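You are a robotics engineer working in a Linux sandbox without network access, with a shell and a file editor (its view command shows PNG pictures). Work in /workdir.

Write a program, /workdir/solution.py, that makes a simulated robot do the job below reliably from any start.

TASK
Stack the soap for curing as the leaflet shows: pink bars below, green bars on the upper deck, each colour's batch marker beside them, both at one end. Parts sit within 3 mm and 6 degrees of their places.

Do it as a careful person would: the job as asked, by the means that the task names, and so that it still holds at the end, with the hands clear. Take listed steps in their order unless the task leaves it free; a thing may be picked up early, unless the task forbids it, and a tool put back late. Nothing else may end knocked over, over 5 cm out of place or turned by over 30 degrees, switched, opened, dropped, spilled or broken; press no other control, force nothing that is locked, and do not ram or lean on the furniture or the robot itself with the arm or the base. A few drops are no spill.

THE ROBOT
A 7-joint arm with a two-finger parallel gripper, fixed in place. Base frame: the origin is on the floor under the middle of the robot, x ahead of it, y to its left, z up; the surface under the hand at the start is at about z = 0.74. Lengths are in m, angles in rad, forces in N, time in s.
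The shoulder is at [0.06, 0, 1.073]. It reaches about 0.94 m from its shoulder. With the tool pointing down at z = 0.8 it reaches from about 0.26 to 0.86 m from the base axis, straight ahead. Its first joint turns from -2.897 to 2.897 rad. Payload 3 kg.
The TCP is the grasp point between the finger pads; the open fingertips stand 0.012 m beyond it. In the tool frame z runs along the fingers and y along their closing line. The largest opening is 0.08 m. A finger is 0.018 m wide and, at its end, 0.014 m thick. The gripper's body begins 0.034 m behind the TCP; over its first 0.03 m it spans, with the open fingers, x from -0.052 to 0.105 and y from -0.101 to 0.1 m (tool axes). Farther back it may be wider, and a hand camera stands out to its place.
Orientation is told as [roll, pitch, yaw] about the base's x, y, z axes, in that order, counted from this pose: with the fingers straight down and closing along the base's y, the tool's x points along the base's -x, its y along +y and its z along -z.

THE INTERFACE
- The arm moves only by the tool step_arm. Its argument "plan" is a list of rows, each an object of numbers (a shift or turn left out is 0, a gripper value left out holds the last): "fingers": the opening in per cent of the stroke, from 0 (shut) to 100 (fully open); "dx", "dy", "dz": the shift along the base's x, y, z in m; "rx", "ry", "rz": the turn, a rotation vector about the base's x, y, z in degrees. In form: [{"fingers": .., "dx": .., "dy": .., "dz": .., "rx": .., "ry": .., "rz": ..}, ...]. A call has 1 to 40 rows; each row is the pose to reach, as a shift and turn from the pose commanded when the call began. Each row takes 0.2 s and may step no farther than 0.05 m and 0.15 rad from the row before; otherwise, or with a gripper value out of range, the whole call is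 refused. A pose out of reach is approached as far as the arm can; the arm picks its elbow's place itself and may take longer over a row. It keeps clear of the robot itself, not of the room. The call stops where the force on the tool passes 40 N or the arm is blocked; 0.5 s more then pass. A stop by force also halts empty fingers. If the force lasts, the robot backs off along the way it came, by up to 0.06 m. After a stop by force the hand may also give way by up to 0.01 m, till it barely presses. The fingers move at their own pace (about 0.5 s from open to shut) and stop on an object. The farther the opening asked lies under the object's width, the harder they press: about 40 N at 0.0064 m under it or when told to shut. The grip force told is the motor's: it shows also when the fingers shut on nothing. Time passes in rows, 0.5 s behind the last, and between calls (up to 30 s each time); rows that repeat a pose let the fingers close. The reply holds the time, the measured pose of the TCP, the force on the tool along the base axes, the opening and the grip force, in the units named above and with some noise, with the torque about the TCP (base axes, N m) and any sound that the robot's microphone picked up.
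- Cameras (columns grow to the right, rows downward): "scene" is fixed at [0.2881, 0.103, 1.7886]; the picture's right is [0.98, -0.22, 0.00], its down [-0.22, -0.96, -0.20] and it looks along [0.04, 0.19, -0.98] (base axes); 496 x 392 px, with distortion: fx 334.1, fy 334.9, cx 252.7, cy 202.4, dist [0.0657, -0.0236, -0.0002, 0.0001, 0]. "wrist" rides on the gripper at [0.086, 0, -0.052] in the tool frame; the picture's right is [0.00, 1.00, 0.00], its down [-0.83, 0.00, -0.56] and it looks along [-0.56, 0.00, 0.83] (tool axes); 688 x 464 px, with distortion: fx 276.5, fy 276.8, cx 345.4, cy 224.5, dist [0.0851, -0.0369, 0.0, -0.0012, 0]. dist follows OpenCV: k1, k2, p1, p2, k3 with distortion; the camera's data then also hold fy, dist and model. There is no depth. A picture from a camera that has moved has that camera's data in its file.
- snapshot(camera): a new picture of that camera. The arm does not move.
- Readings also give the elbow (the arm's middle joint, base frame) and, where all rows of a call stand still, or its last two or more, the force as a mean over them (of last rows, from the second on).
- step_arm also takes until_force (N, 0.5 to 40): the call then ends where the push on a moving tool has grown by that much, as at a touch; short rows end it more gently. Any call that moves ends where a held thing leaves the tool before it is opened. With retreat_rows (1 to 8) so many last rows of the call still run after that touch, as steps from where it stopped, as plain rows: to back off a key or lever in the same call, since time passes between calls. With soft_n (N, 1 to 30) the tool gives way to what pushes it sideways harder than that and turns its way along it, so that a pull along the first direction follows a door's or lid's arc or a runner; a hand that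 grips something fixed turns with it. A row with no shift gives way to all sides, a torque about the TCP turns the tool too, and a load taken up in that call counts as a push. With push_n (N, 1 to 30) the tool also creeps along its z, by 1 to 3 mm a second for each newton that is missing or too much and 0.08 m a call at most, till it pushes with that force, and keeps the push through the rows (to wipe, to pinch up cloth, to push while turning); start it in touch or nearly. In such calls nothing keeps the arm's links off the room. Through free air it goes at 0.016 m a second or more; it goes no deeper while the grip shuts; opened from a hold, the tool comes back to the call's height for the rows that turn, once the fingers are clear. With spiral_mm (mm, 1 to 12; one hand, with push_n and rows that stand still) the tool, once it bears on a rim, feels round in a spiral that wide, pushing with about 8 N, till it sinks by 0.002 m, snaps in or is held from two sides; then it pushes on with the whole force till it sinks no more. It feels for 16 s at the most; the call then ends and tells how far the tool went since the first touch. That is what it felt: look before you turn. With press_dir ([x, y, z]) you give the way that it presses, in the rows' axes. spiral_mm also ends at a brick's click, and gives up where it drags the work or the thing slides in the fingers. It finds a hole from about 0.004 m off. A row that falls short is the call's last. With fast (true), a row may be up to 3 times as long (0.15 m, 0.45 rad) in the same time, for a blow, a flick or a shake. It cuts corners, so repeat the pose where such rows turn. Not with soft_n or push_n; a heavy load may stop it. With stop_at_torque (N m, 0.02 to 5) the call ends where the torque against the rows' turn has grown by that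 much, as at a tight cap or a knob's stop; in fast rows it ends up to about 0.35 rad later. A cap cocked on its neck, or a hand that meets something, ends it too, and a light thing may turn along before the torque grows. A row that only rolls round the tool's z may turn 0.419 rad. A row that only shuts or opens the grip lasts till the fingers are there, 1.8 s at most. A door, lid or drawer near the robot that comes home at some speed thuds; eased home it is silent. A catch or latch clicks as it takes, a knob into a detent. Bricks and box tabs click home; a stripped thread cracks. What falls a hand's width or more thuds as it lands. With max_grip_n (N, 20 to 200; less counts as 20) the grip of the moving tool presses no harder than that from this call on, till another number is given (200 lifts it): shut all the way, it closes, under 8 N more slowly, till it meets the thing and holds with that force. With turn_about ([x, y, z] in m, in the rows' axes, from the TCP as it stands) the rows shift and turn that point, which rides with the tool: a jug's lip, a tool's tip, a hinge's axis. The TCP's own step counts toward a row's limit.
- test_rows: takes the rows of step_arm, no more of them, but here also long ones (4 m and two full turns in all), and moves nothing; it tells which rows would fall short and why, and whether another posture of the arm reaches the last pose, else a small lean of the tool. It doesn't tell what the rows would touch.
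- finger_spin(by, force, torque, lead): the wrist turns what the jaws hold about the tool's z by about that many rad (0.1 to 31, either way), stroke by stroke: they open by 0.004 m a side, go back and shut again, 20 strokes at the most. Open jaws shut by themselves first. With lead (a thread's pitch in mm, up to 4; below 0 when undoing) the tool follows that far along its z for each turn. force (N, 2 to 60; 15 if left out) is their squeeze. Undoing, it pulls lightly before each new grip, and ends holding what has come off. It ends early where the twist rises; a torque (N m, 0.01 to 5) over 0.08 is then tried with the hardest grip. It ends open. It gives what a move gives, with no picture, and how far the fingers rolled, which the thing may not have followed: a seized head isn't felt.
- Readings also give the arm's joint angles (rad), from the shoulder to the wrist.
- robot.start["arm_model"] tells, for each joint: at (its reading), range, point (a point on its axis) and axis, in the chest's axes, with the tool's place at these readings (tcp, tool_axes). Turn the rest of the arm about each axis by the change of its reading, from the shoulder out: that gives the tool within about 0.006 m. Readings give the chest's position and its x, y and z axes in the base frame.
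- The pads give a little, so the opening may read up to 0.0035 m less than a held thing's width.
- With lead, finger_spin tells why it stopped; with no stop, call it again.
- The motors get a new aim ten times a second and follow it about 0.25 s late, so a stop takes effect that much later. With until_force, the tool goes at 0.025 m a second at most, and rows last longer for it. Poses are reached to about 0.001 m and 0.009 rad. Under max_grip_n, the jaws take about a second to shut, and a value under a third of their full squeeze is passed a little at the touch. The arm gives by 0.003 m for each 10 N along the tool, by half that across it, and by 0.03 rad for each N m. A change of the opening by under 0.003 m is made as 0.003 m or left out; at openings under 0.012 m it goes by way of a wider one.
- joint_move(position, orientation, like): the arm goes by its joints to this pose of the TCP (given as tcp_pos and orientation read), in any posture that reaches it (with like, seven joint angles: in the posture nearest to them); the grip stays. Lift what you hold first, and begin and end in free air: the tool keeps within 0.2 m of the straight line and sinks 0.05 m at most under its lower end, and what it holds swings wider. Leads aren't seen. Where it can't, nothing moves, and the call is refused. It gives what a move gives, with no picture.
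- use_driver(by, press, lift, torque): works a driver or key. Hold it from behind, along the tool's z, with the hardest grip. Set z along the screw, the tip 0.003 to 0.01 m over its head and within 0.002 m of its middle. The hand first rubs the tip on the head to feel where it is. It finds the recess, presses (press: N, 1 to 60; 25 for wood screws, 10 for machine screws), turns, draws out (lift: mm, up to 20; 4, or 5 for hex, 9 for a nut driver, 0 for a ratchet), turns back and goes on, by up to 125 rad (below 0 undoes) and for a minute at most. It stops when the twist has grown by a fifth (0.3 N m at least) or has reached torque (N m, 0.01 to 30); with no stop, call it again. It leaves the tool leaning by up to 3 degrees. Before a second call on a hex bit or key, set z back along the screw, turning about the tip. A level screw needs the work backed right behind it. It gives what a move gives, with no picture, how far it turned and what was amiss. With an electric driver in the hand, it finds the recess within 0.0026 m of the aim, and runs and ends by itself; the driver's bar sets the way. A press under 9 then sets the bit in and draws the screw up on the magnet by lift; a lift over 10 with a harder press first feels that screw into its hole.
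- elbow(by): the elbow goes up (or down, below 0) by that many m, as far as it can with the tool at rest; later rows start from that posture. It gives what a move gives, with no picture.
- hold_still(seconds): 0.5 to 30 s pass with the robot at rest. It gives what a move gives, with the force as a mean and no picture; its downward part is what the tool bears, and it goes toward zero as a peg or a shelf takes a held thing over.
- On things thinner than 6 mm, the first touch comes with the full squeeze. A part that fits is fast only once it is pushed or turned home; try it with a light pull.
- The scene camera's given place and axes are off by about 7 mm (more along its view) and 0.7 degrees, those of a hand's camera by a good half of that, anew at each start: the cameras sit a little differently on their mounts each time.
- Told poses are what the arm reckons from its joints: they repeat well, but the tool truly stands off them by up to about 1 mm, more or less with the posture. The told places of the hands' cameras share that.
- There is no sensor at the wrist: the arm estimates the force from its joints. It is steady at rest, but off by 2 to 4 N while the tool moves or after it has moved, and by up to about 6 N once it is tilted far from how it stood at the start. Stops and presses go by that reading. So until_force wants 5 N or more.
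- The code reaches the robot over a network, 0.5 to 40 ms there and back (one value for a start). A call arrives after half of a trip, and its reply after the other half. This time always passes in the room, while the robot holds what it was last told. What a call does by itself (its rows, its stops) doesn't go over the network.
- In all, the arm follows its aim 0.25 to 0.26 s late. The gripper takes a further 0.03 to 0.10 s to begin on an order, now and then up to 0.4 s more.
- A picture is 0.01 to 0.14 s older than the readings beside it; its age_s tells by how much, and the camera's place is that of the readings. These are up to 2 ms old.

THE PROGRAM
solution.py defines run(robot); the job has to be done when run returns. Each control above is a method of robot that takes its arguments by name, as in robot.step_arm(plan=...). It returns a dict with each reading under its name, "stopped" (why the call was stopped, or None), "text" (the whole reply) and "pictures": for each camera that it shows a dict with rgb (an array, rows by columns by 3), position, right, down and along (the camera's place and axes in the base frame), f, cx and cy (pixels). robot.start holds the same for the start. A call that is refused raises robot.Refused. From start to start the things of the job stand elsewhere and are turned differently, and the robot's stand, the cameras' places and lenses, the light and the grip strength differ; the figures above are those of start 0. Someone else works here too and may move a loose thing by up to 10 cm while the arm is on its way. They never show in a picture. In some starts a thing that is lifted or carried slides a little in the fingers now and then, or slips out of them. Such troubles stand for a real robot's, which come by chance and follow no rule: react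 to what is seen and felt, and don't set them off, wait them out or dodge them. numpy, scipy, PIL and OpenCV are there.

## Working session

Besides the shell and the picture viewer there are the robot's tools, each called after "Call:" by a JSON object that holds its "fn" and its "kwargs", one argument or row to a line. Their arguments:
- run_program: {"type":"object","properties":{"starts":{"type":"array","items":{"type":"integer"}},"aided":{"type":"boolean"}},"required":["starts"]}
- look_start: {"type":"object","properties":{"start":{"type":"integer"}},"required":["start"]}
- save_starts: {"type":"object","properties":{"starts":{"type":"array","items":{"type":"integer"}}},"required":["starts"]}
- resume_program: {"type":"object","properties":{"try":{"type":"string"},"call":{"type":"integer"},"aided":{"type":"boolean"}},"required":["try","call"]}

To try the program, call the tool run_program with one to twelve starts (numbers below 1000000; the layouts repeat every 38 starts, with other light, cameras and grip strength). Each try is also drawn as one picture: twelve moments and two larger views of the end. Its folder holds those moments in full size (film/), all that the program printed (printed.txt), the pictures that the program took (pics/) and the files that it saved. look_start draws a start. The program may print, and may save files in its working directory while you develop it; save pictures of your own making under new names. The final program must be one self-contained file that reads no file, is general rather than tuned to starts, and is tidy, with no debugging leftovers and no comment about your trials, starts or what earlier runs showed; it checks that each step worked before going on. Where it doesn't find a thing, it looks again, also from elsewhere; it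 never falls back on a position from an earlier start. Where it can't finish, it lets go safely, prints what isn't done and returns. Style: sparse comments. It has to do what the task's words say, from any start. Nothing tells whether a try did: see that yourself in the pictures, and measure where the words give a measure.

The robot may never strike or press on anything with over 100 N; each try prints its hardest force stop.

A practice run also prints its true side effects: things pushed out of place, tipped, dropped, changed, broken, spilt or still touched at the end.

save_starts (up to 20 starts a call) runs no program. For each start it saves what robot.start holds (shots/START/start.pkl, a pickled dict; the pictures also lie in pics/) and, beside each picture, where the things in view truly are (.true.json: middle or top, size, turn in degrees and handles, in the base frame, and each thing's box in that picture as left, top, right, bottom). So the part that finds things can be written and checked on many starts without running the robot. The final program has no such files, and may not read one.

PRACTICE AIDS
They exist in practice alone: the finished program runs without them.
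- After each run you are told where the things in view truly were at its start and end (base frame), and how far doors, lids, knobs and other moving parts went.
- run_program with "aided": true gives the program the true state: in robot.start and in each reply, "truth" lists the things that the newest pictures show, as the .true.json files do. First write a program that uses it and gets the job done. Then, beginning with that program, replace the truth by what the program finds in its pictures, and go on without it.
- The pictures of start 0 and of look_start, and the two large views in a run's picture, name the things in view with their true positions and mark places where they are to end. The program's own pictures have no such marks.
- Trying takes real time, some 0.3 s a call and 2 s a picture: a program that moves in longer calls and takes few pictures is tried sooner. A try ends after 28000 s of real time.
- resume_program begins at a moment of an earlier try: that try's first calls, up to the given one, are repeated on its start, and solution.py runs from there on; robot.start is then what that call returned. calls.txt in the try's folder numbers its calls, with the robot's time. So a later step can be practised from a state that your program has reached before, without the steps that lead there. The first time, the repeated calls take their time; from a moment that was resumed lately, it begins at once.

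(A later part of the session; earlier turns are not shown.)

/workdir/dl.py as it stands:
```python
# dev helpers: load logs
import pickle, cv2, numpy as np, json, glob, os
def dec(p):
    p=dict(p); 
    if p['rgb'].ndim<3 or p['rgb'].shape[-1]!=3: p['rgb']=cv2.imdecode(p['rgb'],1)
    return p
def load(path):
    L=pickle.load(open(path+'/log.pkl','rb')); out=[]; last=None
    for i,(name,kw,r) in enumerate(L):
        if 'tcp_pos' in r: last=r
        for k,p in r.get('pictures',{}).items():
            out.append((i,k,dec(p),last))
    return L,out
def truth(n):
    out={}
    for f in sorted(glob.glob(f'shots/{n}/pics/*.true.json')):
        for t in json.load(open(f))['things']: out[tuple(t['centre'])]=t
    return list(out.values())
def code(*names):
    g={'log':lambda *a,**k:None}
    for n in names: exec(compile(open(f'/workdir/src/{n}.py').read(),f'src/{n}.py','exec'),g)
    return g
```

```bash
cd /workdir; cat src/f_job.py
```

```text
# ---------------------------------------------------------------- the job

PARTS = ([("bar", "pink"), ("bar", "green")] * 6 + [("marker", "pink"), ("marker", "green")]
         + [("post", "brown")] * 4 + [("holder", "wood")] * 2 + [("base", "wood"), ("deck", "wood")])
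# A spot to look at (from the middle of the base's foot), the way to face in degrees, and the camera's height over it.
TABLE_VIEWS = [((-0.17, -0.13, 0), 90, 0.34), ((-0.31, -0.06, 0), 70, 0.34), ((-0.30, 0.11, 0), 90, 0.34),
               ((-0.02, -0.06, 0), 15, 0.27), ((0.02, -0.08, 0), 175, 0.27),
               ((0.30, 0.11, 0), 90, 0.34), ((0.31, -0.06, 0), 110, 0.34), ((0.17, -0.13, 0), 90, 0.34)]
STACK_VIEWS = [((0.08, -0.02, 0.14), 90, 0.22), ((-0.08, -0.02, 0.14), 90, 0.22)]
SNUG = (0.0002, 0.0002, 0.0002, 0.002, 0.002, 0.002)
PROBES = 0.0025 * np.array([(0, 0), (0, 0), (1, 0), (-1, 0), (0, 1), (0, -1), (2, 0), (-2, 0)])


class Job:
    def __init__(self, robot):
        self.robot, self.arm = robot, Arm(robot)
        self.kinematics = self.arm.kinematics
        picture = robot.start["pictures"]["wrist"]
        self.cast, self.fix = colour_cast(picture), np.eye(4)
        self.first = View(picture, self.cast, tool=self.arm.T, opening=self.arm.width)
        self.mount = inv(self.arm.T) @ self.first.told
        self.things, self.planner = [], None
        self.held = self.grasp = self.gripped = self.in_hand = None
        self.begun, self.moves = False, 0
        self.setbacks, self.alarms, self.redone = Counter(), Counter(), Counter()

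    # -- looking

    def look(self):
        if self.held:
            self.held.T = self.arm.T @ self.in_hand
        return View(self.robot.snapshot(camera="wrist")["pictures"]["wrist"], self.cast, self.fix, self.arm.T, self.arm.width)

    def others(self, *things):
        return [t for t in self.things if t not in things]

    def viewpoint(self, spot, yaw, height, pitch):
        """The tool pose at which the hand camera has a spot in the middle of its picture."""
        R = turn(z=yaw) @ turn(y=pitch) @ DOWN
        camera = R @ self.mount
        return shift(*(spot + camera[:3, 2] * height / camera[2, 2] - camera[:3, 3])) @ R

    def find_table(self):
        """Finds the racks, the leaflet and the table from high above."""
        picture = self.robot.start["pictures"]["scene"]
        scene = View(picture, colour_cast(picture))
        centre = table_centre([scene, self.first])
        self.arm.move(at_height(self.arm.T, max(1.13, self.arm.T[2, 3])))
        for swing in (0, 0.25, -0.25, 0.6, -0.6):
            ahead = self.arm.T[:3, 3] if centre is None else centre
            yaw = self.kinematics.bearing(shift(*ahead)) + swing
            away = turn(z=yaw)[:3, 0]
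            far = np.clip(norm((ahead - self.kinematics.shoulder)[:2]), 0.5, 0.7)
            spot = np.append((self.kinematics.shoulder + far * away)[:2], TABLE)
            self.arm.move(self.viewpoint(spot, yaw, 0.5, 12 * DEG), rest=1)
            view = self.look()
            racks = find_racks(view, spot, away)
            leaflet = racks and find_leaflet([view, scene], racks[0])
            if leaflet:
                self.things += [*racks, leaflet]
                self.planner = Planner(self.things, Table([view, scene], leaflet), self.kinematics)
                return view
        raise Failure("the rack and the leaflet aren't in sight")

    def visit(self, spot, yaw, height, pitches):
        """A picture of a spot from about this side and height, in a list that is empty if the hand can't go there."""
        self.keep_posture()
        space = self.planner.space(self.things, self.held)
        for rise, pitch in itertools.product((0, 0.06, 0.12), pitches):
            T = self.viewpoint(spot, yaw, height + rise, pitch * DEG)
            if space.reaches(T) and space.gaps(T, hand_boxes(0.08)).min() > 0.02 and (rows := self.route(T, 0.08)):
                self.follow(rows, 0.08, OUT_OF_REACH)
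                view = self.look()
                if self.held:
                    view.hide(self.held)
                return [view]
        return []

    def tour(self, stations, swing=0):
        """Pictures from the stations, turned round their spots by `swing` degrees."""
        base = self.planner.base.T @ shift(z=-BASE_HEIGHT)
        return [view for spot, yaw, height in stations
                for view in self.visit(apply(base, spot), heading(base) + (yaw + swing) * DEG, height, (12, 0, -12, -24))]

    def circle(self, thing):
        """Pictures of a thing from close by, from all sides."""
        middle = self.kinematics.bearing(thing.T)
        yaws = sorted(middle + wrap(heading(thing.T) + a * DEG - middle) for a in (0, 90, 180, 270))
        return [view for yaw in yaws for view in self.visit(thing.centre, yaw, 0.19, (0, -12, 12, -24, 24))]

    def examine(self, thing, views):
        close = self.circle(thing)
        self.things.remove(thing)
        views, others = close + views * (len(close) < 3), self.others(self.held)
        for found in search(views, [thing.sort], others, self.planner.table, (2,)):
            if found.kind == "bar":
                found.T = right_way_up(found, views, others)
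            log("examined", found, n=len(close), at=1000 * found.centre, z=found.T[2, :3])
            found.strayed = self.begun
            self.things.append(found)
            self.planner.claim(found)

    def find_anew(self, thing):
        self.examine(thing, [])
        if self.lost():
            raise Setback(f"the {thing} has gone astray")

    def first_survey(self):
        views, racks = [self.find_table()], self.things[:2]
        for swing in (0, 25, -25):
            views += self.tour(TABLE_VIEWS, swing)
            fix = calibrate(views, racks)
            if fix is not None:
                self.fix = fix
                leaflet = self.things[2]
                leaflet.T = (find_leaflet(views, racks[0]) or leaflet).T
                self.planner.table = Table(views, leaflet)
                return self.take_stock(views) or self.survey()
        raise Failure("the holes of the rack can't be made out")

    def survey(self):
        for swing in (0, 25, -25):
            if self.take_stock(self.tour(TABLE_VIEWS + STACK_VIEWS * self.planner.deck.done, swing)):
                return
        raise Failure("can't find the " + ", ".join(str(Thing(*sort, None)) for sort in self.lost()))

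    def lost(self):
        return list((Counter(PARTS) - Counter(t.sort for t in self.things)).elements())

    def take_stock(self, views):
        """Brings the known things up to date and searches for the rest. Returns whether all are known."""
        for thing in self.others(self.held):
            if thing.kind != "leaflet" and not self.planner.covered(thing):
                trial, others = thing.at(thing.T), self.others(thing, self.held)
                support = fit(trial, views, others, ON_TABLE)
                fill, seen = filling(trial, views, others)
                log("stock", thing, sup=support, fill=fill, seen=seen, moved=apart(trial.T, thing.T))
                distance, angle = apart(trial.T, thing.T)
                settled = thing.place or any(t.place and t.place.support is thing for t in self.things)
                unmoved = settled or support > 0.35 and fill > 0.7 and distance < 0.002 and angle < 2 * DEG
                if seen > 0.6 and (fill < 0.4 or not unmoved and not sure(thing, support)):
                    self.things.remove(thing)
                elif support > 0.5 and (distance > 0.005 or angle > 6 * DEG and thing.kind != "post") or not settled and thing is not self.planner.base:
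                    thing.T, thing.place = trial.T, None
                    self.settle(thing)
        doubtful = []
        for thing, plain in search(views, self.lost(), self.others(self.held), self.planner.table).items():
            if thing.kind in ("base", "deck"):
                self.find_again(thing)
            else:
                self.things.append(thing)
                doubtful += [thing] * (not plain or self.begun)
        for thing in doubtful:
            self.examine(thing, views)
        return not self.lost()

    def find_again(self, found):
        rack = getattr(self.planner, found.kind)
        turned = found.T @ turn(z=np.pi)
        rack.T, rack.place = min(found.T, turned, key=lambda T: apart(T, rack.T)[1]), None
        self.things.insert(0, rack)
        self.settle(rack)

    def check(self, view, spot):
        """Makes sure that the things round a spot are where they are thought to be, and no others."""
        if self.alarms[self.moves] >= 2:
            return
        for thing in self.others(self.held):
            if thing.kind != "leaflet" and not self.planner.covered(thing) and norm(thing.centre - spot) < 0.15 + thing.shape.radius:
                fill, seen = filling(thing, [view], self.others(thing))
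                if seen > 0.4 and fill < 0.25:
                    self.alarms[self.moves] += 1
                    raise Setback(f"the {thing} isn't where it was")
        if stray_area(view, self.things, spot) > 2.5e-4:
            self.alarms[self.moves] += 1
            raise Setback("something new is in the way")

    def locate(self, thing, view, margin):
        """Measures a thing's pose anew and takes it over if it fits better by the margin; what stands on it moves along."""
        same, moved, others = thing.at(thing.T), thing.at(thing.T), self.others(thing)
        kept = fit(same, [view], others, SNUG, (0.002, 0.001))
        best = refit(moved, [view], others, ON_TABLE, NUDGES)
        log("locate", thing, kept=kept, best=best, moved=apart(moved.T, thing.T))
        if max(kept, best) < (0.42 if thing.kind in ("marker", "post") else 0.3):
            raise Setback(f"the {thing} isn't where it was")
        if best > kept + margin:
            thing.T = moved.T
            self.settle(thing)

    def settle(self, support):
        for thing in self.things:
            if thing.place and thing.place.support is support:
                thing.T = support.T @ thing.pose
                self.settle(thing)

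    def watch_load(self):
        view, thing = self.look(), self.held
        thing.T, plain = find_slide(thing.at(view.tool @ self.gripped), view)
        self.in_hand, thing.awry = inv(view.tool) @ thing.T, not plain
        return view

    # -- moving

    def route(self, T, opening, low=False):
        space = self.planner.space(self.things, self.held)
        if not self.held:
            return space.route(self.arm.aim, T, max(opening, self.arm.width))
        carry = self.arm.aim, T, self.arm.width, (self.held.shape, self.in_hand)
        return low and space.low_route(*carry) or space.route(*carry)

    def follow(self, rows, opening=None, harmless=None):
        stopped = self.arm.follow(rows, None if self.held else opening)
        self.mind_load()
        if stopped not in (None, harmless):
            raise Setback(f"the arm stopped: {stopped}")

    def mind_load(self):
        if self.held and (self.arm.width < 0.006 or "left the tool" in (self.arm.reply["stopped"] or "")):
            thing, self.held = self.held, None
            self.things.remove(thing)
            raise Setback(f"the {thing} slipped out")

    def keep_posture(self):
        """Keeps the elbow up. An upper arm that has wound round is unwound high over the table."""
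        self.arm.lift_elbow()
        if self.arm.wound and not self.held:
            joints = np.array([self.kinematics.bearing(self.planner.table.T), -0.25, 0, 2.1, 0, 1.29, 0])
            rows = self.route(self.kinematics.forward(joints)[0], 0.08)
            log("unwind", None, rows=len(rows or ()), q=self.arm.reply["joint angles"])
            if rows and not self.arm.follow(rows):
                self.arm.take_posture(joints)
                log("unwound", None, q=self.arm.reply["joint angles"])

    def travel(self, T, opening=None):
        self.keep_posture()
        rows = self.route(T, opening, low=True)
        log("travel", self.held, rows=len(rows or ()), top=1000 * max(P[2, 3] for P in rows or [T]))
        stopped = rows and self.arm.follow(rows, None if self.held else opening)
        self.mind_load()
        distance, angle = apart(self.arm.T, T)
        if stopped or distance > 0.006 or angle > 0.04:
            self.planner.barred.append(T)
            raise Setback(f"the arm doesn't get there: {stopped or 'no free way'}")
        self.arm.lift_elbow()

    def rise(self, height):
        self.follow(self.kinematics.between(self.arm.aim, backed(self.arm.aim, height), 0.015))

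    def pick(self, move):
        thing, grasp = move.thing, move.grasp
        planned = thing.T @ grasp.before
        opening = self.planner.space(self.things, thing).rate(planned, grasp.span, thing)[1]
        hover = np.clip(thing.cloud[:, 2].max() + 0.045 - planned[2, 3], max(0.05, TABLE + 0.095 - planned[2, 3]), 0.08)
        self.travel(backed(planned, hover), opening)
        view = self.look()
        self.check(view, thing.centre)
        self.locate(thing, view, -0.05)
        T = thing.T @ grasp.before
        if apart(T, planned)[0] > 0.003 and not self.planner.space(self.things, thing).allows(move):
            raise Setback(f"the {thing} has shifted")
        if self.arm.move(backed(T, hover - 0.005), T, rest=1, until_force=10):
            self.planner.barred.append(T)
            self.rise(0.06)
            raise Setback(f"the hand met something on its way down to the {thing}")
        self.arm.grip(0)
        off = inv(self.arm.T) @ T
        log("grip", thing, width=1000 * self.arm.width, off=1000 * off[:3, 3], r=rotvec(off) / DEG, lean=np.arccos(-T[2, 2]) / DEG, at=1000 * grasp.after[:3, 3])
        if abs(self.arm.width - grasp.width) > 0.004:
            self.arm.grip(opening)
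            self.rise(0.06)
            raise Setback(f"the grip on the {thing} failed")
        self.held, self.grasp, thing.place = thing, grasp, None
        self.gripped = self.in_hand = shift(off[0, 3], 0, off[2, 3]) @ inv(grasp.after)
        self.rise(0.025)

    def push(self, move):
        thing = move.thing
        self.travel(backed(thing.T @ move.tool, 0.06), 0)
        view = self.look()
        self.check(view, thing.centre)
        T = thing.T @ move.tool
        if self.arm.move(backed(T, 0.04), T, rest=1, until_force=7):
            self.planner.barred.append(T)
            self.rise(0.06)
            raise Setback(f"the hand met something on its way down behind the {thing}")
        stopped = self.arm.move(shift(*move.way) @ T, until_force=10)
        thing.T = shift(*(self.arm.T - T)[:2, 3]) @ thing.T
        log("pushed", thing, stopped=bool(stopped), way=1000 * move.way, at=1000 * thing.centre, lean=np.arccos(-T[2, 2]) / DEG)
        self.moves += 1
        self.arm.move(shift(*(-RUN_UP * move.way / norm(move.way))) @ self.arm.aim)
        self.rise(0.06)
        self.find_anew(thing)

    def lower(self, move, offset):
        """Lowers the held thing till it touches, giving way sideways in a hole. Returns how far it is from its seat."""
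        depth = move.place.depth
        T = shift(*apply(turn(z=heading(self.arm.aim)), (*offset, 0))) @ move.goal @ inv(self.in_hand)
        above, lowest = shift(z=depth + 0.005) @ T, min(T[2, 3], (move.goal @ self.grasp.after)[2, 3]) - 0.004
        if move.thing.awry:
            above, lowest = at_height(T, max(above[2, 3], self.arm.aim[2, 3])), lowest - 0.004
        self.follow(self.kinematics.between(self.arm.aim, above, 0.01) + [above])
        off = inv(T) @ self.arm.T
        # A touch at speed would swivel a marker in the fingers.
        short, stride = np.inf, 0.0015 if move.thing.kind == "marker" else 0.0025 if move.thing.awry else 0.045
        for force in (8, 12, 12):
            touched = self.arm.move(at_height(T, lowest), stride=stride, until_force=force)
            self.mind_load()
            before, short = short, self.arm.T[2, 3] - T[2, 3]
            log("down", move.thing, off=1000 * off[:3, 3], r=rotvec(off) / DEG, touched=bool(touched), short=1000 * short, f=self.arm.reply["force"])
            if not 0.002 < short < min(depth - 0.001, before - 0.0006):
                break
            T = shift(*np.clip(2e-4 * np.array(self.arm.reply["force"][:2]), -0.002, 0.002)) @ at_height(self.arm.T, T[2, 3])
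        if abs(short) > 0.002 and depth:
            self.watch_load()
        return (self.arm.T @ self.in_hand)[2, 3] - move.goal[2, 3]

    def put(self, move):
        thing, place, planned = move.thing, move.place, self.in_hand
        self.travel(shift(z=place.depth + 0.032) @ move.goal @ inv(planned))
        view = None if thing.awry else self.watch_load()
        if not thing.awry:
            self.check(view, place.point)
            if place.depth and thing.kind != "deck":
                self.locate(place.support, view, 0.08)
        space = self.planner.space(self.things, thing)
        for count, offset in enumerate(PROBES, 1):
            opening = space.room(move.goal @ inv(self.in_hand), self.grasp.width, thing.at(move.goal), 0.001)[1]
            if opening is None or apart(planned, self.in_hand)[1] > 12 * DEG or thing.awry and place.depth and thing.kind == "bar":
                raise Misfit(f"the {thing} has turned in the fingers")
            short = self.lower(move, offset)
            if short < 0.0045 or not place.depth:
                break
            self.rise(0.006)
            if thing.awry and count > 1 or count == len(PROBES):
                self.rise(0.02)
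                thing.awry |= self.setbacks[self.moves] > 0
                raise (Misfit if thing.awry else Setback)(f"the {thing} doesn't go in")
        self.arm.grip(opening)
        thing.T, thing.place, thing.pose, self.held = move.goal, place, move.pose, None
        self.moves += 1
        self.rise(0.05)
        if not place.depth and thing.kind != "deck" and (thing.awry or abs(short) > 0.0045 or thing.kind != "bar"):
            return self.find_anew(thing)
        thing.awry = False
        self.inspect(thing)

    def inspect(self, thing):
        """Looks at a thing that was just put down; if it is off its place, it will be taken up again."""
        views, found, pegged = [self.look()], thing.at(thing.T), thing.kind in ("marker", "post")
        support = fit(found, views, self.others(thing), ON_TABLE)
        if support < (0.63 if pegged else 0.3):
            found.T = thing.T
            support = fit(found, self.circle(thing) or views, self.others(thing), ON_TABLE)
        distance, angle = apart(found.T, thing.T)
        log("put", thing, sup=support, d=1000 * (inv(thing.T) @ found.T)[:3, 3], r=rotvec(inv(thing.T) @ found.T) / DEG)
        if support < (0.45 if pegged else 0.3) or distance > 0.007:
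            self.things.remove(thing)
            raise Setback(f"the {thing} doesn't stand as it should")
        crooked = distance > 0.0027 and thing.kind == "bar" or angle > 3.5 * DEG and thing.kind == "marker"
        if not thing.done or crooked and self.redone[thing] < 2 and self.planner.direct(self.others(thing), found, [thing.place]):
            self.redone[thing] += thing.done
            thing.T, thing.place = found.T, None

    def holding(self):
        return self.held and self.grasp._replace(after=inv(self.in_hand))

    def put_aside(self):
        self.put(self.planner.aside(self.held, self.holding()))

    def recover(self):
        self.rise(max(0.01, TABLE + 0.13 - self.arm.T[2, 3]))
        if self.held and (self.setbacks[self.moves] > 1 or self.held.awry or self.held is self.planner.deck):
            self.held.awry |= self.setbacks[self.moves] > 3
            self.put_aside()
        self.survey()

    def let_go(self):
        """Puts down what the hand holds, on a spare place or else right below."""
        try:
            if self.held:
                self.put_aside()
        except (Failure, Setback):
            if self.held:
                self.arm.move(at_height(self.arm.aim, TABLE + 0.013), until_force=8)
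                self.arm.grip(self.arm.width + 0.006)
                self.arm.move(shift(z=0.08) @ self.arm.aim)

    def next_move(self):
        try:
            return self.planner.next_move(self.held, self.holding())
        except Failure:
            if not self.planner.barred:
                raise
            self.planner.barred.clear()
            return self.next_move()

    def work(self):
        self.first_survey()
        self.begun, unsure = True, False
        while self.moves < 70 and self.setbacks[self.moves] < 7:
            try:
                if unsure:
                    self.recover()
                    unsure = False
                if not any(self.planner.missing()):
                    for view in self.tour(STACK_VIEWS):
                        self.check(view, self.planner.deck.centre)
                    return
                move = self.next_move()
                if isinstance(move, Push):
                    self.push(move)
                    continue
                log("MOVE", move.thing, cost=move.cost, to=move.place.wants or getattr(move.place.support, "kind", "table"))
                if not self.held:
                    self.pick(move)
                self.put(move)
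            except Setback as setback:
                print(f"Setback: {setback}.")
                self.setbacks[self.moves] += 1
                unsure = unsure or not isinstance(setback, Misfit) or self.setbacks[self.moves] > 3
        raise Failure("too many setbacks")


def run(robot):
    job = Job(robot)
    try:
        job.work()
        print("The stack is complete.")
    except (Failure, Setback) as failure:
        job.let_go()
        print(f"Not finished: {failure}.")
```

```bash
cd /workdir; cat src/b_find.py src/b_fit.py
```

```text
# ---------------------------------------------------------------- finding the racks

def table_centre(views):
    for view in views:
        v, u = np.nonzero(cv2.erode((view.like["blue"] * view.free > 0.8).astype(np.uint8), np.ones((3, 3))))
        if len(u) > 500:
            points = view.on_level(np.c_[u, v], TABLE)
            points = points[norm(points[:, :2]) < 1.15]
            if len(points) > 500:
                return np.mean(np.percentile(points, [5, 95], axis=0), 0)
    return None


def best_matches(image, grid, template, half, yaws, count, apart):
    """Best places (score, x, y, yaw) of a pattern, given as a function of x and y, in a level map."""
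    cell = grid[0, 1, 0] - grid[0, 0, 0]
    patch = level_grid((0, 0), half, 0, cell)
    scores = np.array([cv2.filter2D(image, -1, template(*apply(turn(z=-yaw), patch).transpose(2, 0, 1)[:2]).astype(np.float32),
                                    borderType=cv2.BORDER_CONSTANT) for yaw in yaws])
    best, which, found = scores.max(0), scores.argmax(0), []
    for _ in range(count):
        i = np.unravel_index(best.argmax(), best.shape)
        found.append((best[i], *grid[i][:2], yaws[which[i]]))
        best[norm(grid - grid[i]) < apart] = -1
    return found


def rack_pattern(x, y):
    inside = (abs(x) < 0.172) & (abs(y) < 0.055)
    slot = abs(x[..., None] - SLOTS).min(-1) < 0.0135
    gaps = slot & ((abs(y) < 0.015) | (abs(abs(y) - 0.04) < 0.005))
    wood = inside & ~(slot & (abs(y) < 0.047) & (abs(abs(y) - 0.025) > 0.006))
    around = (abs(x) < 0.19) & (abs(y) < 0.073) & ((abs(x) > 0.177) | (abs(y) > 0.061))
    return wood / wood.sum() - 0.6 * gaps / gaps.sum() - 0.4 * around / around.sum()


def find_racks(view, centre, away):
    """The base and the deck on the table, with y pointing roughly along `away`, or None."""
    grid = level_grid(centre, 0.45, TABLE + 0.02, 0.003)
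    uv = view.project(grid)
    lit = view.like["wood"] * ramp(view.rgb[..., 0].astype(np.float32), 35, 70)
    found = best_matches(sample(lit, uv), grid, rack_pattern, 0.205, np.arange(0, 180, 2) * DEG, 2, 0.105)
    if found[1][0] < 0.3:
        return None
    poses, blue = [], []
    for _, x, y, yaw in found:
        T = shift(x, y, TABLE) @ turn(z=yaw)
        poses.append(T if T[:2, 1] @ away[:2] > 0 else T @ turn(z=np.pi))
        gaps = np.array([(s + a, b, 0.004) for s in SLOTS for a in (-0.008, 0, 0.008) for b in np.arange(-0.012, 0.013, 0.004)])
        blue.append(sample(view.like["blue"], view.project(apply(T, gaps))).mean())
    k = int(np.argmin(blue))
    return Thing("base", "wood", poses[k] @ shift(z=BASE_HEIGHT)), Thing("deck", "wood", poses[1 - k] @ shift(z=DECK_HEIGHT))


def find_hole(view, point, reach):
    """The pixel of a dark round hole near a point on a level face, or None."""
    sight = view.eye - point
    grid = level_grid(point, reach + 0.008, point[2], 0.0004)
    uv = view.project(grid)
    if sight[2] < 0.45 * norm(sight) or sample(view.free, uv)[::8, ::8].mean() < 0.9:
        return None
    red = sample(view.rgb, uv, cv2.INTER_CUBIC)[..., 0]
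    closed = cv2.morphologyEx(red, cv2.MORPH_CLOSE, cv2.getStructuringElement(cv2.MORPH_ELLIPSE, (37, 37)))
    _, _, stats, centres = cv2.connectedComponentsWithStats((red < 0.57 * closed - 2).astype(np.uint8))
    for (left, top, w, h, area), middle in zip(stats[1:], centres[1:]):
        offset = (middle - len(grid) // 2) * 0.0004
        whole = min(left, top) > 0 and max(left + w, top + h) < len(grid)
        if whole and 380 < area < 800 and abs(w - h) < 5 and 0.7 < area / (w * h) < 0.88 and norm(offset) < reach:
            return view.project(point + np.append(offset, 0))
    return None


def calibrate(views, racks):
    """Fits the hand camera's mounting error and the racks' poses to their holes. Returns the error as a pose."""
    starts = [r.T for r in racks]

    def use(x):
        for view in views:
            view.T = view.told @ step(x[:6])
        for r, T, d in zip(racks, starts, x[6:].reshape(-1, 3)):
            r.T = T @ shift(d[0], d[1]) @ turn(z=d[2])
        return np.vstack([apply(r.T, HOLES) for r in racks])

    def errors(x):
        holes = use(x)
        return np.concatenate([view.project(holes[k]) - uv for view, k, uv in seen] + [x[:3] / 0.01, x[3:6] / 0.02])

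    x = np.zeros(6 + 3 * len(racks))
    for reach in (0.016, 0.007, 0.004):
        holes = use(x)
        seen = [(view, k, uv) for view in views for k, hole in enumerate(holes)
                for uv in [find_hole(view, hole, reach)] if uv is not None]
        if len(seen) < 16:
            return None
        x = least_squares(errors, x, loss="cauchy" if reach < 0.01 else "soft_l1", f_scale=0.5, x_scale=0.001).x
    return step(x[:6]) if np.median(abs(errors(x))) < 0.5 else None


# ---------------------------------------------------------------- fitting shapes to pictures

def seen_edges(view, thing, others):
    """A thing's visible edge points: places, pixels, inward normals there, how squarely each shows, silhouette flags."""
    points, along, inward, rim = thing.shape.outline(apply(inv(thing.T), view.eye))
    keep = view.sees(apply(thing.T, points), [thing, *others])
    points, along, inward, rim = points[keep], along[keep], inward[keep], rim[keep]
    uv, ahead, inside = (view.project(apply(thing.T, points + d)) for d in (0, 1e-4 * along, 1e-3 * inward))
    length = norm(ahead - uv) + 1e-9
    normal = (ahead - uv)[:, ::-1] * (1, -1) / length[:, None]
    normal *= np.where(((inside - uv) * normal).sum(1) < 0, -1, 1)[:, None]
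    return points, uv, normal, length * norm(apply(thing.T, points) - view.eye) / (1e-4 * view.f[0]), rim


def edge_matches(view, thing, others, reach):
    """Pairs a thing's visible edge points with colour edges: points, normals, matched pixels, weights, silhouette flags."""
    points, uv, normal, square, rim = seen_edges(view, thing, others)
    if len(points) < 6:
        return None
    if not len(thing.shape.holes):
        rim = rim & np.isinf(thing.entry(view.eye, view.rays(uv - 1.5 * normal)))
    pixels = np.maximum(1.2, reach * view.f[0] / norm(apply(thing.T, points) - view.eye))[:, None]
    s = np.arange(-np.ceil(pixels.max()) - 2.5, np.ceil(pixels.max()) + 2.6, 0.5)
    line = uv[:, None] + s[:, None] * normal[:, None]
    colour, like, free = sample(view.smooth, line, cv2.INTER_CUBIC), view.edge_likeness(thing, points, line), sample(view.frame, line)
    change = norm(colour[:, 2:] - colour[:, :-2])
    here, before, after = change[:, 3:-3], change[:, 2:-4], change[:, 4:-2]
    inner, outer, s = like[:, 8:], like[:, :-8], s[4:-4]
    fits = np.where(rim[:, None], (0.1 + inner) * (1 - 0.6 * outer), 0.4 * np.minimum(inner, outer))
    strength = np.minimum(here / (colour[:, 4:-4].mean(-1) + 25), 0.45) * fits * (here >= before) * (here > after)
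    strength *= (abs(s) <= pixels + 0.3) * (free[:, 4:-4] > 0.99)
    rows = np.arange(len(uv))
    best = rows, (strength * np.exp(-0.7 * (s / pixels) ** 2)).argmax(1)
    offset = s[best[1]] + 0.25 * np.clip((after[best] - before[best]) / (2 * here[best] - before[best] - after[best] + 1e-6), -1, 1)
    weight = ramp(strength[best], 0.01, 0.12) * ramp(square, 0.2, 0.5)
    return points, normal, uv + offset[:, None] * normal, weight, rim & (square > 0.4)


def fit(thing, views, others, freedom, reaches=(0.004, 0.002, 0.001), frame=None):
    """Moves a thing onto its edges in the pictures and returns the share of its outline that meets an edge.

    `freedom` tells how far it may plausibly shift and turn along the axes of `frame` (default: level, at its middle).
    """
    frame = shift(*thing.centre) if frame is None else frame
    local, freedom = inv(frame) @ thing.T, np.array(freedom, float)
    axes = np.diag(freedom)[freedom > 0]
    x = np.zeros(len(axes))

    def errors(x):
        T = frame @ step(x @ axes) @ local
        return np.concatenate([((view.project(apply(T, m[0])) - m[2]) * m[1]).sum(1) for view, m in matches])

    for reach in reaches:
        matches = [(view, m) for view in views for m in [edge_matches(view, thing, others, reach)] if m]
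        if not matches:
            return 0.0
        weight, rim = (np.concatenate([m[k] for _, m in matches]) for k in (3, 4))
        pixel = np.concatenate([np.full(len(m[0]), norm(thing.centre - view.eye) / view.f[0]) for view, m in matches])
        now = errors(x)
        J = np.array([(errors(x + d) - now) / 1e-3 for d in 1e-3 * np.eye(len(x))]).reshape(len(x), len(now)).T
        start, left = x, now
        for width in (0.6, 0.4, 0.25, 0.25):
            w = 0.25 * weight / (1 + (left / np.maximum(0.5, width * reach / pixel)) ** 2) ** 2
            x = start - np.linalg.solve(J.T @ (w[:, None] * J) + np.eye(len(x)), J.T @ (w * now) + start)
            left = now + J @ (x - start)
        thing.T = frame @ step(x @ axes) @ local
    met = ramp(weight, 0, 0.5) * (abs(left) < np.maximum(0.9, 0.0006 / pixel))
    return met @ rim / (rim.sum() + 5)


def refit(thing, views, others, freedom, offsets, frame=None):
    """Like `fit`, but from several offsets along the axes of `frame`, keeping the best."""
    frame = shift(*thing.centre) if frame is None else frame
    tries = [thing.at(frame @ step(d) @ inv(frame) @ thing.T) for d in offsets]
    supports = [fit(t, views, others, freedom, frame=frame) for t in tries]
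    k = int(np.argmax(supports))
    thing.T = tries[k].T
    return supports[k]


def evidence(thing, view):
    """How many pixels of a held thing's outline speak for its pose, by edge and by colour, and how many there are."""
    points, uv, normal, square, rim = seen_edges(view, thing, [])
    if len(points) < 6:
        return 0.0, 1.0
    line = uv[:, None] + np.arange(-5, 6)[:, None] * normal[:, None]
    rim = rim & np.isinf(thing.entry(view.eye, view.rays(line[:, 3])))
    on_body = np.isfinite(thing.shape.solids[0].entry(apply(inv(thing.T), view.eye), view.rays(line[:, 7]) @ thing.T[:3, :3]))
    colour = sample(view.smooth, line, cv2.INTER_CUBIC)
    change = norm(colour[:, 2:] - colour[:, :-2]) / (colour[:, 1:-1].mean(-1) + 25)
    edge = ramp(change[:, 3:6].max(1) - 0.5 * np.minimum(change[:, 1], change[:, 7]), 0.03, 0.15)
    inner, outer = view.likeness(thing, line[:, 8:]).mean(1), sample(view.like[thing.colour], line[:, :3]).mean(1)
    votes = np.where(rim, edge - 0.5 + on_body * (inner - 0.5) - 0.5 * outer, 0.4 * (edge - 0.3))
    length = thing.shape.spacing * square * view.f[0] / norm(apply(thing.T, points) - view.eye)
    return votes @ length, rim @ length + 1


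# The evidence per pixel of outline from which a pose in the hand is believed, and from which the search ends.
BELIEF = {"bar": (0.65, 0.8), "marker": (0.5, 0.8), "post": (0.45, 0.6), "deck": (0.25, 0.4)}


def find_slide(thing, view):
    """The pose to which a thing has slid and turned from where it was gripped, and whether the picture bears that out."""
    down = -view.tool[2, :3]
    frame = view.tool @ turn(y=np.arctan2(down[0], down[2]))
    pads = apply(view.tool, box_points([(both(0.009), (y, y), (-0.007, 0.012)) for y in both(view.opening / 2)], 0.003))
    dangling, marker = thing.kind == "post" and view.opening < 0.013, thing.kind == "marker"
    rolling = dangling or marker and view.opening > 0.044
    loose = np.array([0.003, 0.0007, 0.01, 0.05 if rolling else 0.005, 0.06, 0.05 if marker else 0.003])
    stiff, free = loose * (0.1, 1, 1, 0.1, 0.1, 1), loose * (2, 1, 1, 1, 2.5, 1)
    fair, plain = BELIEF[thing.kind]

    def attempt(offset, freedom=loose):
        trial = thing.at(frame @ step(offset) @ inv(frame) @ thing.T)
        fit(trial, [view], [], freedom, (0.006, 0.003, 0.002, 0.001) if freedom is free else (0.004, 0.002, 0.001), frame)
        change = inv(frame) @ trial.T @ inv(thing.T) @ frame
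        d = np.r_[change[:3, 3], rotvec(change)]
        votes, length = evidence(trial, view)
        oddness = 3000 * abs(d[0] - d[2] * d[4] / 2) + 20 * ramp(abs(d[4]), 0, 2 * DEG) + 40 * abs(d[4])
        oddness *= 3 if thing.kind == "post" and not dangling else 1
        oddness += 8 * (d[2] > 0.0022) + 3000 * max(0, -d[2] - 0.002) + 150 * marker * norm(d[3::2])
        oddness += 1e5 * max(0, abs(trial.distance(pads).min() + 0.001) - 0.0015)
        return votes - oddness, votes / length, d

    slides, rng = np.arange(0, 0.046, 0.003), np.random.default_rng(0)
    scatter = np.array([0.012, 0, 0.012, 0.1 * rolling, 0.25, 0.1 * marker])
    tries = [attempt((0, 0, z, 0, 0, 0), stiff) for z in slides]
    first = tries[0]
    tries += [attempt((z * a / 2, 0, z, 0, a, 0)) for z in slides[::2] for a in np.array(either(*range(3, 50, 7))) * DEG]
    for scale, count, freedom in ((1.3, 40, free), (1, 20, free), (0.5, 15, loose), (0.25, 15, loose)):
        tries.sort(key=lambda t: -t[0])
        if tries[0][1] > plain and not dangling:
            break
        tries += [attempt(t[2] + rng.normal(0, scale * scatter), freedom) for t in tries[:6] for _ in range(count)]
    score, support, d = max(tries, key=lambda t: t[0])
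    if abs(d[0]) < 0.004 and norm(d[3:5]) < 3.5 * DEG and not dangling:
        # Changes too small to tell are left out.
        d = attempt(d * (0, 0, 1, 0, 0, 1), stiff)[2]
        d *= abs(d) > (np.inf, np.inf, 0.0022, np.inf, np.inf, DEG)
    log("load", thing, first=first[1], sup=support, gain=score - first[0], d=1000 * d[:3], r=d[3:] / DEG, n=len(tries))
    return frame @ step(d) @ inv(frame) @ thing.T, support > fair


def ridge_evidence(bar, views, others):
    """Positive if the outline of a bar's top shows the ridges, negative if it is straight."""
    ys, zs, evidence = np.arange(-0.0395, 0.04, 0.001), np.arange(0.062, 0.0711, 0.00025), 0.0
    for view, x in itertools.product(views, (-0.013, 0.013)):
        sheet = apply(bar.T, [[(x, y, z) for y in ys] for z in zs])
        uv = view.project(sheet)
        free = view.sees(sheet[-1], others) & np.isinf(bar.entry(view.eye, sheet[-1] - view.eye)) & (sheet[-1, :, 2] > TABLE + 0.005)
        if free.mean() > 0.8:
            colours = sample(view.smooth, uv, cv2.INTER_CUBIC)
            heights = zs[2:-2][norm(colours[4:] - colours[:-4]).argmax(0)].reshape(4, 20)
            left, crest, right = (np.median(heights[:, k:k + 4], 1) for k in (0, 8, 16))
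            rise = crest - (left + right) / 2
            bumps = (abs(left - right) < 0.0008) * (abs(rise - 0.0012) < 0.0018) * (2 * ramp(rise, 0.0002, 0.0009) - 1)
            across, along = uv[-1, 40] - uv[0, 40], uv[0, 41] - uv[0, 39]
            evidence += ramp(abs(np.linalg.det([across, along])) / norm(along), 3.5, 6) * bumps.mean()
    return evidence


def right_way_up(bar, views, others):
    """A bar's pose, turned over if its ridges are on the other side."""
    other = bar.at(bar.T @ shift(z=0.066) @ turn(y=np.pi))
    fit(other, views, others, ON_TABLE, (0.002, 0.001))
    log("ridges", bar, a=ridge_evidence(bar, views, others), b=ridge_evidence(other, views, others))
    return max(bar, other, key=lambda t: ridge_evidence(t, views, others) + 0.3 * t.upright).T


def filling(thing, views, others):
    """How much of a thing shows its colour where it should, and how much of it is in view (1 for a whole view)."""
    points = apply(thing.T, thing.shape.body)
    values = [view.likeness(thing, view.project(points[view.sees(points, others, thing.entry(view.eye, points - view.eye))]))
              for view in views]
    values = np.concatenate(values)
    return values.sum() / max(len(values), 1), len(values) / len(points)


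ON_TABLE = (0.01, 0.01, 0, 0, 0, 0.2)
LOOSE = (0.01, 0.01, 0.01, 0.2, 0.2, 0.2)
NUDGES = 0.003 * np.array([(x, y, 0, 0, 0, 0) for x, y in ((0, 0), (1, 0), (-1, 0), (0, 1), (0, -1))])
```

```bash
cd /workdir; cat src/b_detect.py
```

```text
# ---------------------------------------------------------------- finding the other things

# Resting poses on the table, the handiest first, each with the height at which it is looked for.
RESTS = {
    "bar": [(shift(), 0.0655), (shift(0, 0.033, 0.044) @ turn(x=90 * DEG), 0.088), (shift(-0.033, 0, 0.013) @ turn(y=90 * DEG), 0.026)],
    "marker": [(shift(), 0.051), (shift(-0.025, 0, 0.0105) @ turn(y=95 * DEG), 0.0125),
               (shift(0, 0.036, 0.022) @ turn(x=90 * DEG), 0.044), (shift(z=0.051) @ turn(x=np.pi), 0.030)],
    "post": [(shift(z=0.003), 0.095), (shift(-0.06, 0, 0.009) @ turn(y=90 * DEG), 0.010)],
    "holder": [(shift(), HOLDER_HEIGHT)],
    "base": [(shift(z=BASE_HEIGHT), BASE_HEIGHT)],
    "deck": [(shift(z=DECK_HEIGHT), DECK_HEIGHT)],
}


def level_map(views, probe, grid, known):
    """How well the views agree that each point of a level grid has the probe's colour, known things left aside."""
    total, count = np.zeros(grid.shape[:2]), np.zeros(grid.shape[:2])
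    for view in views:
        free = view.free.copy()
        for thing in known:
            for solid in thing.shape.solids:
                corners = apply(thing.T, solid.corners)
                if corners[:, 2].max() > grid[0, 0, 2] - 0.004:
                    view.paint(free, np.c_[corners[:, :2], np.maximum(corners[:, 2], grid[0, 0, 2])], 0)
        uv = view.project(grid)
        sight = view.eye - grid
        weight = sample(free, uv) * ramp(sight[..., 2] / norm(sight), 0.25, 0.5)
        total += weight * view.likeness(probe, uv)
        count += weight
    return total / (count + 0.05)


def candidates(views, kind, colour, rest, table, known, count):
    T, level = rest
    probe = Thing(kind, colour, T)
    grid = level_grid(table.T[:2, 3], 0.5, TABLE + level, 0.002)
    image = ramp(level_map(views, probe, grid, known), 0.3, 0.9).astype(np.float32)

    def pattern(x, y):
        gap = probe.distance(np.c_[x.ravel(), y.ravel(), np.full(x.size, level - 0.003)]).reshape(x.shape)
        inside = gap < 0
        distance = cv2.distanceTransform((~inside).astype(np.uint8), cv2.DIST_L2, 3) * 0.002
        ring = (distance > 0.003) & (distance < 0.011)
        return inside / inside.sum() - 0.8 * ring / ring.sum()

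    upright = T[2, 2] > 0.9
    yaws = np.arange(0, 1 if kind == "post" and upright else 360 if kind == "marker" and not upright else 180, 5) * DEG
    reach = 0.025 if kind == "post" and upright else probe.shape.radius + 0.012
    return [(score, probe.at(shift(x, y, TABLE) @ turn(z=yaw) @ T))
            for score, x, y, yaw in best_matches(image * table.holds(grid, -0.04), grid, pattern, reach, yaws, count, 0.02)
            if score > 0.25 and table.holds((x, y, TABLE), -0.01)]


def find_leaflet(views, base):
    def pattern(x, y):
        sheet = (abs(x) < 0.208) & (abs(y - 0.012) < 0.008)
        before = (abs(x) < 0.208) & (abs(y + 0.010) < 0.006)
        beside = (abs(abs(x) - 0.228) < 0.010) & (abs(y - 0.012) < 0.012)
        return sheet / sheet.sum() - 0.5 * before / before.sum() - 0.5 * beside / beside.sum()

    leaflet = Thing("leaflet", "white", np.eye(4))
    grid = level_grid(apply(base.T, (0, 0.12, 0)), 0.36, TABLE, 0.003)
    image = level_map(views, leaflet, grid, []).astype(np.float32)
    (score, x, y, yaw), = best_matches(image, grid, pattern, 0.25, heading(base.T) + np.arange(-40, 41) * DEG, 1, 0)
    leaflet.T = shift(x, y, TABLE) @ turn(z=yaw)
    return leaflet if score > 0.45 else None


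class Table:
    """The blue top, with y pointing the leaflet's way."""

    half = np.array([0.394, 0.309])

    def __init__(self, views, leaflet):
        def pattern(x, y):
            edge = np.maximum(abs(x) - self.half[0], abs(y) - self.half[1])
            return -np.sign(edge) * (abs(edge) < 0.02)

        grid = level_grid(leaflet.T[:2, 3], 0.65, TABLE, 0.005)
        image = level_map(views, Thing("holder", "blue", np.eye(4)), grid, []).astype(np.float32)
        (_, x, y, yaw), = best_matches(image, grid, pattern, 0.48, heading(leaflet.T) + np.arange(-12, 13) * DEG, 1, 0)
        self.T = shift(x, y, TABLE) @ turn(z=yaw)

    def margin(self, points):
        return (self.half - abs(apply(inv(self.T), points)[..., :2])).min(-1)

    def holds(self, points, margin=0.0):
        return self.margin(points) > margin


def unexplained(view, probe, known):
    """+1 where the probe's colour shows and no known thing accounts for it, -1 where the probe can't be, else 0."""
    alike, tall = 1 - view.free, np.zeros_like(view.free)
    for thing in known:
        for solid in thing.shape.solids:
            corners = apply(thing.T, solid.swollen)
            if thing.colour in (probe.colour, "white") or (thing.colour, probe.colour) == ("brown", "wood"):
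                view.paint(alike, corners, 1)
            elif corners[:, 2].max() > TABLE + 0.04:
                view.paint(tall, corners, 1)
    own = ramp(view.like[probe.colour], 0.3, 0.8) * (1 - alike)
    like = view.likeness(probe, np.indices(own.shape)[::-1].transpose(1, 2, 0))
    # Gaps, labels and glare within a patch of the colour belong to it.
    closed = cv2.morphologyEx(own, cv2.MORPH_CLOSE, cv2.getStructuringElement(cv2.MORPH_ELLIPSE, (41, 41)))
    own = closed if len(probe.shape.holes) else np.maximum(own, closed * (like > 0.5) * (1 - alike))
    other = ramp(like, 0.5, 0.1) * (1 - alike) * (1 - tall)
    return (own - other * (1 - own)).astype(np.float32)


def fit_block(half, point, eyes, rays, depths, weights):
    """The pose near a point of a block that meets as many rays of positive weight, and as few others, as can be."""
    rng, count = np.random.default_rng(0), 900
    R, t = Rotation.random(count, rng).as_matrix(), point + rng.normal(0, 0.3 * norm(half), (count, 3))
    for scale in 0.72 ** np.arange(12):
        t[:, 2] = np.maximum(t[:, 2], TABLE + abs(R[:, 2]) @ half)
        start = ((eyes @ R) - (t[:, None] @ R)).astype(np.float32)
        rate = 1 / ((rays @ R).astype(np.float32) + 1e-9)
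        middle, span = -start * rate, half.astype(np.float32) * abs(rate)
        first = (middle - span).max(-1)
        score = (first < np.minimum((middle + span).min(-1), depths)) @ weights
        best = np.argsort(-score)[:int(6 + 50 * scale)]
        parents = np.resize(best, count if scale > 0.3 else count // 2)
        noise = scale * rng.normal(0, 1, (len(parents), 6)) * (np.arange(len(parents)) >= len(best))[:, None]
        R, t = R[parents] @ Rotation.from_rotvec(0.3 * noise[:, 3:]).as_matrix(), t[parents] + 0.008 * noise[:, :3]
    T = shift(*t[0])
    T[:3, :3] = R[0]
    return T


def tumbled(views, probe, known, table):
    """Possible poses of a thing that lies askew or on top of others."""
    maps = [unexplained(view, probe, known) for view in views]
    grid = np.vstack([level_grid(table.T[:2, 3], 0.5, TABLE + z, 0.007) for z in np.arange(0.008, 0.22, 0.01)])
    votes = sum(sample(cv2.blur(image, (5, 5)), view.project(grid)) for view, image in zip(views, maps)) * table.holds(grid, -0.02)
    box = np.c_[probe.shape.low, probe.shape.high] if len(probe.shape.holes) else probe.shape.boxes[0]
    half = (box[:, 1] - box[:, 0]) / 2
    for _ in range(4):
        point = grid[np.unravel_index(votes.argmax(), votes.shape)]
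        near = norm(grid - point) < norm(half)
        if votes.max() < 1.2:
            break
        point = np.average(grid[near], 0, ramp(votes[near], 0.6 * votes.max(), votes.max()))
        votes[near] = 0
        eyes, rays, weights = [], [], []
        for view, image in zip(views, maps):
            disc = level_grid((0, 0), 1, 0, 0.1).reshape(-1, 3)
            uv = view.project(point + (1.2 * norm(half) + 0.015) * disc[norm(disc) < 1] @ view.T[:3, :3].T)
            weight = sample(image, uv)
            if (weight > 0.5).sum() > 2:
                rays.append(view.rays(uv[weight != 0]))
                weights.append(weight[weight != 0])
                eyes.append(np.tile(view.eye, (len(rays[-1]), 1)))
        if len(rays) < 2:
            continue
        depths = np.concatenate([np.min([t.entry(eye[0], r) for t in known], 0) for eye, r in zip(eyes, rays)])
        T = fit_block(half, point, np.vstack(eyes), np.vstack(rays), depths + 0.002, np.concatenate(weights))
        for flip in range(0, 360, 90 if probe.kind == "marker" else 180):
            thing = probe.at(T @ turn(x=flip * DEG) @ shift(*-box.mean(1)))
            fit(thing, views, known, LOOSE, (0.008, 0.004))
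            along = np.eye(6)[half.argmax()] * (0.003 + 0.03 * half.max())
            refit(thing, views, known, LOOSE, [k * along for k in (0, -1, 1)], thing.T @ shift(*thing.shape.centre))
            if thing.kind == "post":
                thing.T = thing.T @ turn(z=np.arctan2(thing.T[2, 1], thing.T[2, 0]) + np.pi)
            yield thing


def can_rest(thing, known):
    """Whether a thing touches another or stands firmly on the table."""
    cloud = thing.cloud
    feet = cloud[cloud[:, 2] < TABLE + 0.004, :2].astype(np.float32)
    return (any(t.distance(cloud).min() < 0.004 for t in known)
            or len(feet) > 2 and cv2.pointPolygonTest(cv2.convexHull(feet), tuple(thing.centre[:2]), True) > -0.003)


def sure(thing, support):
    return support > (0.67 if len(thing.shape.holes) else 0.5)


def search(views, wanted, known, table, attempts=range(4)):
    """Looks for things, given as (kind, colour), besides the known ones. Returns each found with whether it was plain to see.

    The attempts go from standing things (0) to lying ones (1) and to any pose (from 2 on).
    """
    wanted, found = list(wanted), {}
    for attempt in attempts:
        taken = known + list(found)
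        offers = sorted((offer for kind, colour in set(wanted) for rest in RESTS[kind][:None if attempt else 1]
                         for offer in candidates(views, kind, colour, rest, table, taken, wanted.count((kind, colour)) + 2)),
                        key=lambda offer: -offer[0])
        likely, rated = [], []
        for score, thing in offers:
            if score > 0.5 and not any(thing.overlaps(t) for t in taken + likely):
                likely.append(thing)
        if attempt > 1:
            offers += [(0, thing) for sort in set(wanted) for thing in tumbled(views, Thing(*sort, None), taken, table)
                       if can_rest(thing, taken + [t for t in likely if not t.overlaps(thing)])]
        for score, thing in offers:
            if not any(thing.overlaps(t) for t in taken):
                others = taken + [t for t in likely if t is not thing and not t.overlaps(thing)]
                support = fit(thing, views, others, ON_TABLE)
                if attempt and score and support > 0.25:
                    support = refit(thing, views, others, ON_TABLE, 2 * NUDGES)
                fill, seen = filling(thing, views, others)
                if attempt:
                    log("offer", thing, at=1000 * thing.centre, z=thing.T[2, :3], score=score, sup=support, fill=fill, seen=seen)
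                passable = attempt > 1 and support > (0.3 if thing.kind == "bar" else 0.4)
                if (sure(thing, support) or passable) and fill > 0.45 and seen > 0.6:
                    rated.append((support * fill + 0.04 * bool(score), thing))
        for _, thing in sorted(rated, key=lambda r: -r[0]):
            if thing.sort in wanted and not any(thing.overlaps(t) for t in known + list(found)):
                wanted.remove(thing.sort)
                found[thing] = attempt == 0
        if not wanted:
            break
    return found


def stray_area(view, things, spot, reach=0.2):
    """How much pink or green that belongs to no known thing shows round a spot."""
    area = 0.0
    for colour in ("pink", "green"):
        known = 1 - view.free
        for thing in things:
            if thing.colour in (colour, "white"):
                for solid in thing.shape.solids:
                    view.paint(known, apply(thing.T, solid.swollen), 1)
        v, u = np.nonzero(cv2.erode(((view.like[colour] > 0.7) & (known == 0) & (view.smooth.max(-1) > 50)).astype(np.uint8), np.ones((5, 5))))
        if len(u):
            points = view.on_level(np.c_[u, v], max(spot[2], TABLE + 0.03))
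            area += ((norm(points - view.eye) / view.f[0]) ** 2)[norm(points - spot) < reach].sum()
    return area
```

```bash
cd /workdir; cat runs/031_start168/log.txt | grep -v "stock\|offer" | sed -n 1,400p | grep -n "marker" | head -40; cat t52.py; cat sim.py
```

```text
66:[122] ** Setback: the pink marker isn't where it was.
69:[143] ** Setback: the pink marker isn't where it was.
79:[175] MOVE pink marker cost=15.12 to=deck
81:[177] locate pink marker kept=0.73 best=0.73 moved=1.4mm/1.9°
82:[179] grip pink marker width=0.00 off=(0.1 0.0 0.1) r=(0.0 -0.2 -0.3) lean=33.93 at=(0.0 11.0 43.0)
83:[181] ** Setback: the grip on the pink marker failed.
84:[202] examined pink marker n=1 at=(918.4 207.8 748.3) z=(-1.0 0.0 -0.1)
85:[202] ** Not finished: there is no room or reach for moving the pink marker.
from sim import *
import phys
from rl import states
def revive(run,k=None):
    L,S=states(run); k=k or max(S); s=S[k][0]['state']; W=[Thing(*t[:3]) for t in s['things']]; table=Table.__new__(Table); table.T=s['table']
    A=shift(*apply(table.T,(0,-0.1,0.33)))@turn(z=heading(table.T)+np.pi/2)@DOWN
    j=Dry(W,table,L[0][2],A)
    for t,e in zip(W,s['things']):
        if e[3]: t.place,t.pose=min(((p,q) for ps in j.planner.steps for p in ps if p.wants==t.sort for q in p.poses),key=lambda a:sum(apart(a[0].support.T@a[1],t.T)*np.array([1,0.01])))
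        t.strayed=not t.upright
    return j
if __name__=='__main__':
  for run in sys.argv[1:]:
    j=revive(run); G['print']=lambda *a:j.out.append('!'+a[0][:30]); t0=time.time()
    try: j.work()
    except Failure as e: j.out.append('FAIL '+str(e))
    print(run,time.time()-t0,' '.join(j.out))
# dry run: real planner, routes and arm code on a perfect arm, no pictures
import sys,time
from dl import *
G=code('a_base','b_find','b_fit','b_detect','c_arm','d_plan','e_order','f_job'); globals().update(G)
WS=pickle.load(open('worlds.pkl','rb'))
def get(n):
    st,W,tb,A=WS[n]; table=Table.__new__(Table); table.T=tb.copy()
    return [Thing(k,c,T.copy()) for k,c,T in W],table,st,A
class Fake:
    class Refused(Exception): pass
    def __init__(s,st,A): s.start=st; s.T=A; s.width=0.08; s.rows=0
    def reply(s): return dict(tcp_pos=s.T[:3,3].tolist(),orientation=Rotation.from_matrix((s.T@inv(DOWN))[:3,:3]).as_euler('xyz').tolist(),width=s.width,stopped=None,text='',force=[0,0,0],**{'joint angles':[0]*7})
    def step_arm(s,plan,**k):
        P=T0=s.T
        for r in plan:
            T=shift(*(T0[:3,3]+[r['dx'],r['dy'],r['dz']]))@turn(*(np.array([r['rx'],r['ry'],r['rz']])*DEG))@shift(*-T0[:3,3])@T0
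            d,a=apart(P,T); assert d<=0.05 and a<=0.15,(d,a); P=T; s.rows+=1
            if 'fingers' in r: s.width=r['fingers']*0.0008 or s.job.expect
        s.T=P; return s.reply()
class Dry(Job):
    def __init__(s,W,table,st,A):
        s.robot=Fake(st,A); s.robot.job=s; s.arm=Arm(s.robot); s.arm.reply=s.robot.reply(); s.arm.aim=A; s.kinematics=s.arm.kinematics
        s.mount=shift(0.086,0,-0.052); s.mount[:3,:3]=np.array([[0,1,0],[-.829,0,-.559],[-.559,0,.829]]).T
        s.things=W; s.planner=Planner(W,table,s.kinematics); s.held=s.grasp=s.in_hand=None; s.arm.lift_elbow=lambda:None
        s.moves,s.alarms,s.redone,s.setbacks=0,Counter(),Counter(),Counter(); s.out=[]; s.t=time.time()
    def look(s):
        if s.held: s.held.T=s.arm.T@s.in_hand
    watch_load=look
    def first_survey(s): pass
    def tour(s,*a): return []
    def take_stock(s,views): return True
    def check(s,*a): pass
    def find_anew(s,t): t.place=None; t.awry=False
    def locate(s,*a): pass
    def inspect(s,thing):
        if not thing.done: thing.place=None
    def lower(s,move,offset):
        s.arm.move(move.goal@inv(s.in_hand)); return 0
    def push(s,m):
        s.expect=0; dt=time.time()-s.t; s.t=time.time(); s.out.append(f'PUSH{1000*norm(m.way):.0f}({dt:.0f}s)'); s.travel(backed(m.thing.T@m.tool,0.06),0); s.arm.move(m.goal@m.tool); m.thing.T=m.goal; s.moves+=1; s.rise(0.06)
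    def pick(s,m):
        s.expect=m.grasp.width; t=m.thing; ln=lambda T:round(np.degrees(np.arccos(min(1,-T[2,2])))); l=(ln(t.T@m.grasp.before),ln(m.goal@m.grasp.after)); dt=time.time()-s.t; s.t=time.time()
        s.out.append((t.colour[0] if t.kind in('bar','marker') else '')+t.kind[0].upper()+(f'{m.cost:.0f}' if m.cost>3.5 else '')+(f'/{l[0]},{l[1]}' if sum(l)>22 else '')+('' if m.place.wants else '>'+getattr(m.place.support,'kind','table'))+(f'({dt:.0f}s)' if dt>8 else ''))
        Job.pick(s,m)
_low=Space.low_route; LOW=[]
def low(s,A,B,o,load):
    t=time.time(); r=_low(s,A,B,o,load); LOW.append((r,time.time()-t,s,A,B,load)); return r
Space.low_route=low
def dry(W,table,st,A,quiet=False):
    LOW.clear(); j=Dry(W,table,st,A); G['print']=lambda *a:j.out.append('!'+a[0][:22]); t0=time.time()
    try: j.work(); ok=True
    except (Failure,Setback) as e: j.out.append('FAIL '+str(e)); ok=False
    out=[o for o in j.out if o not in('pB','gB','P','D','pM','gM')]
    return ok,f'{j.moves} moves {time.time()-t0:.0f}s {j.robot.rows} rows low {sum(bool(l[0]) for l in LOW)}/{len(LOW)} {np.mean([l[1] for l in LOW]):.1f}s n={np.mean([len(l[0]) for l in LOW if l[0]]):.0f} '+' '.join(out),j
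if __name__=='__main__':
    for n in map(int,sys.argv[1:]): print(n,dry(*get(n))[1],flush=True)
```

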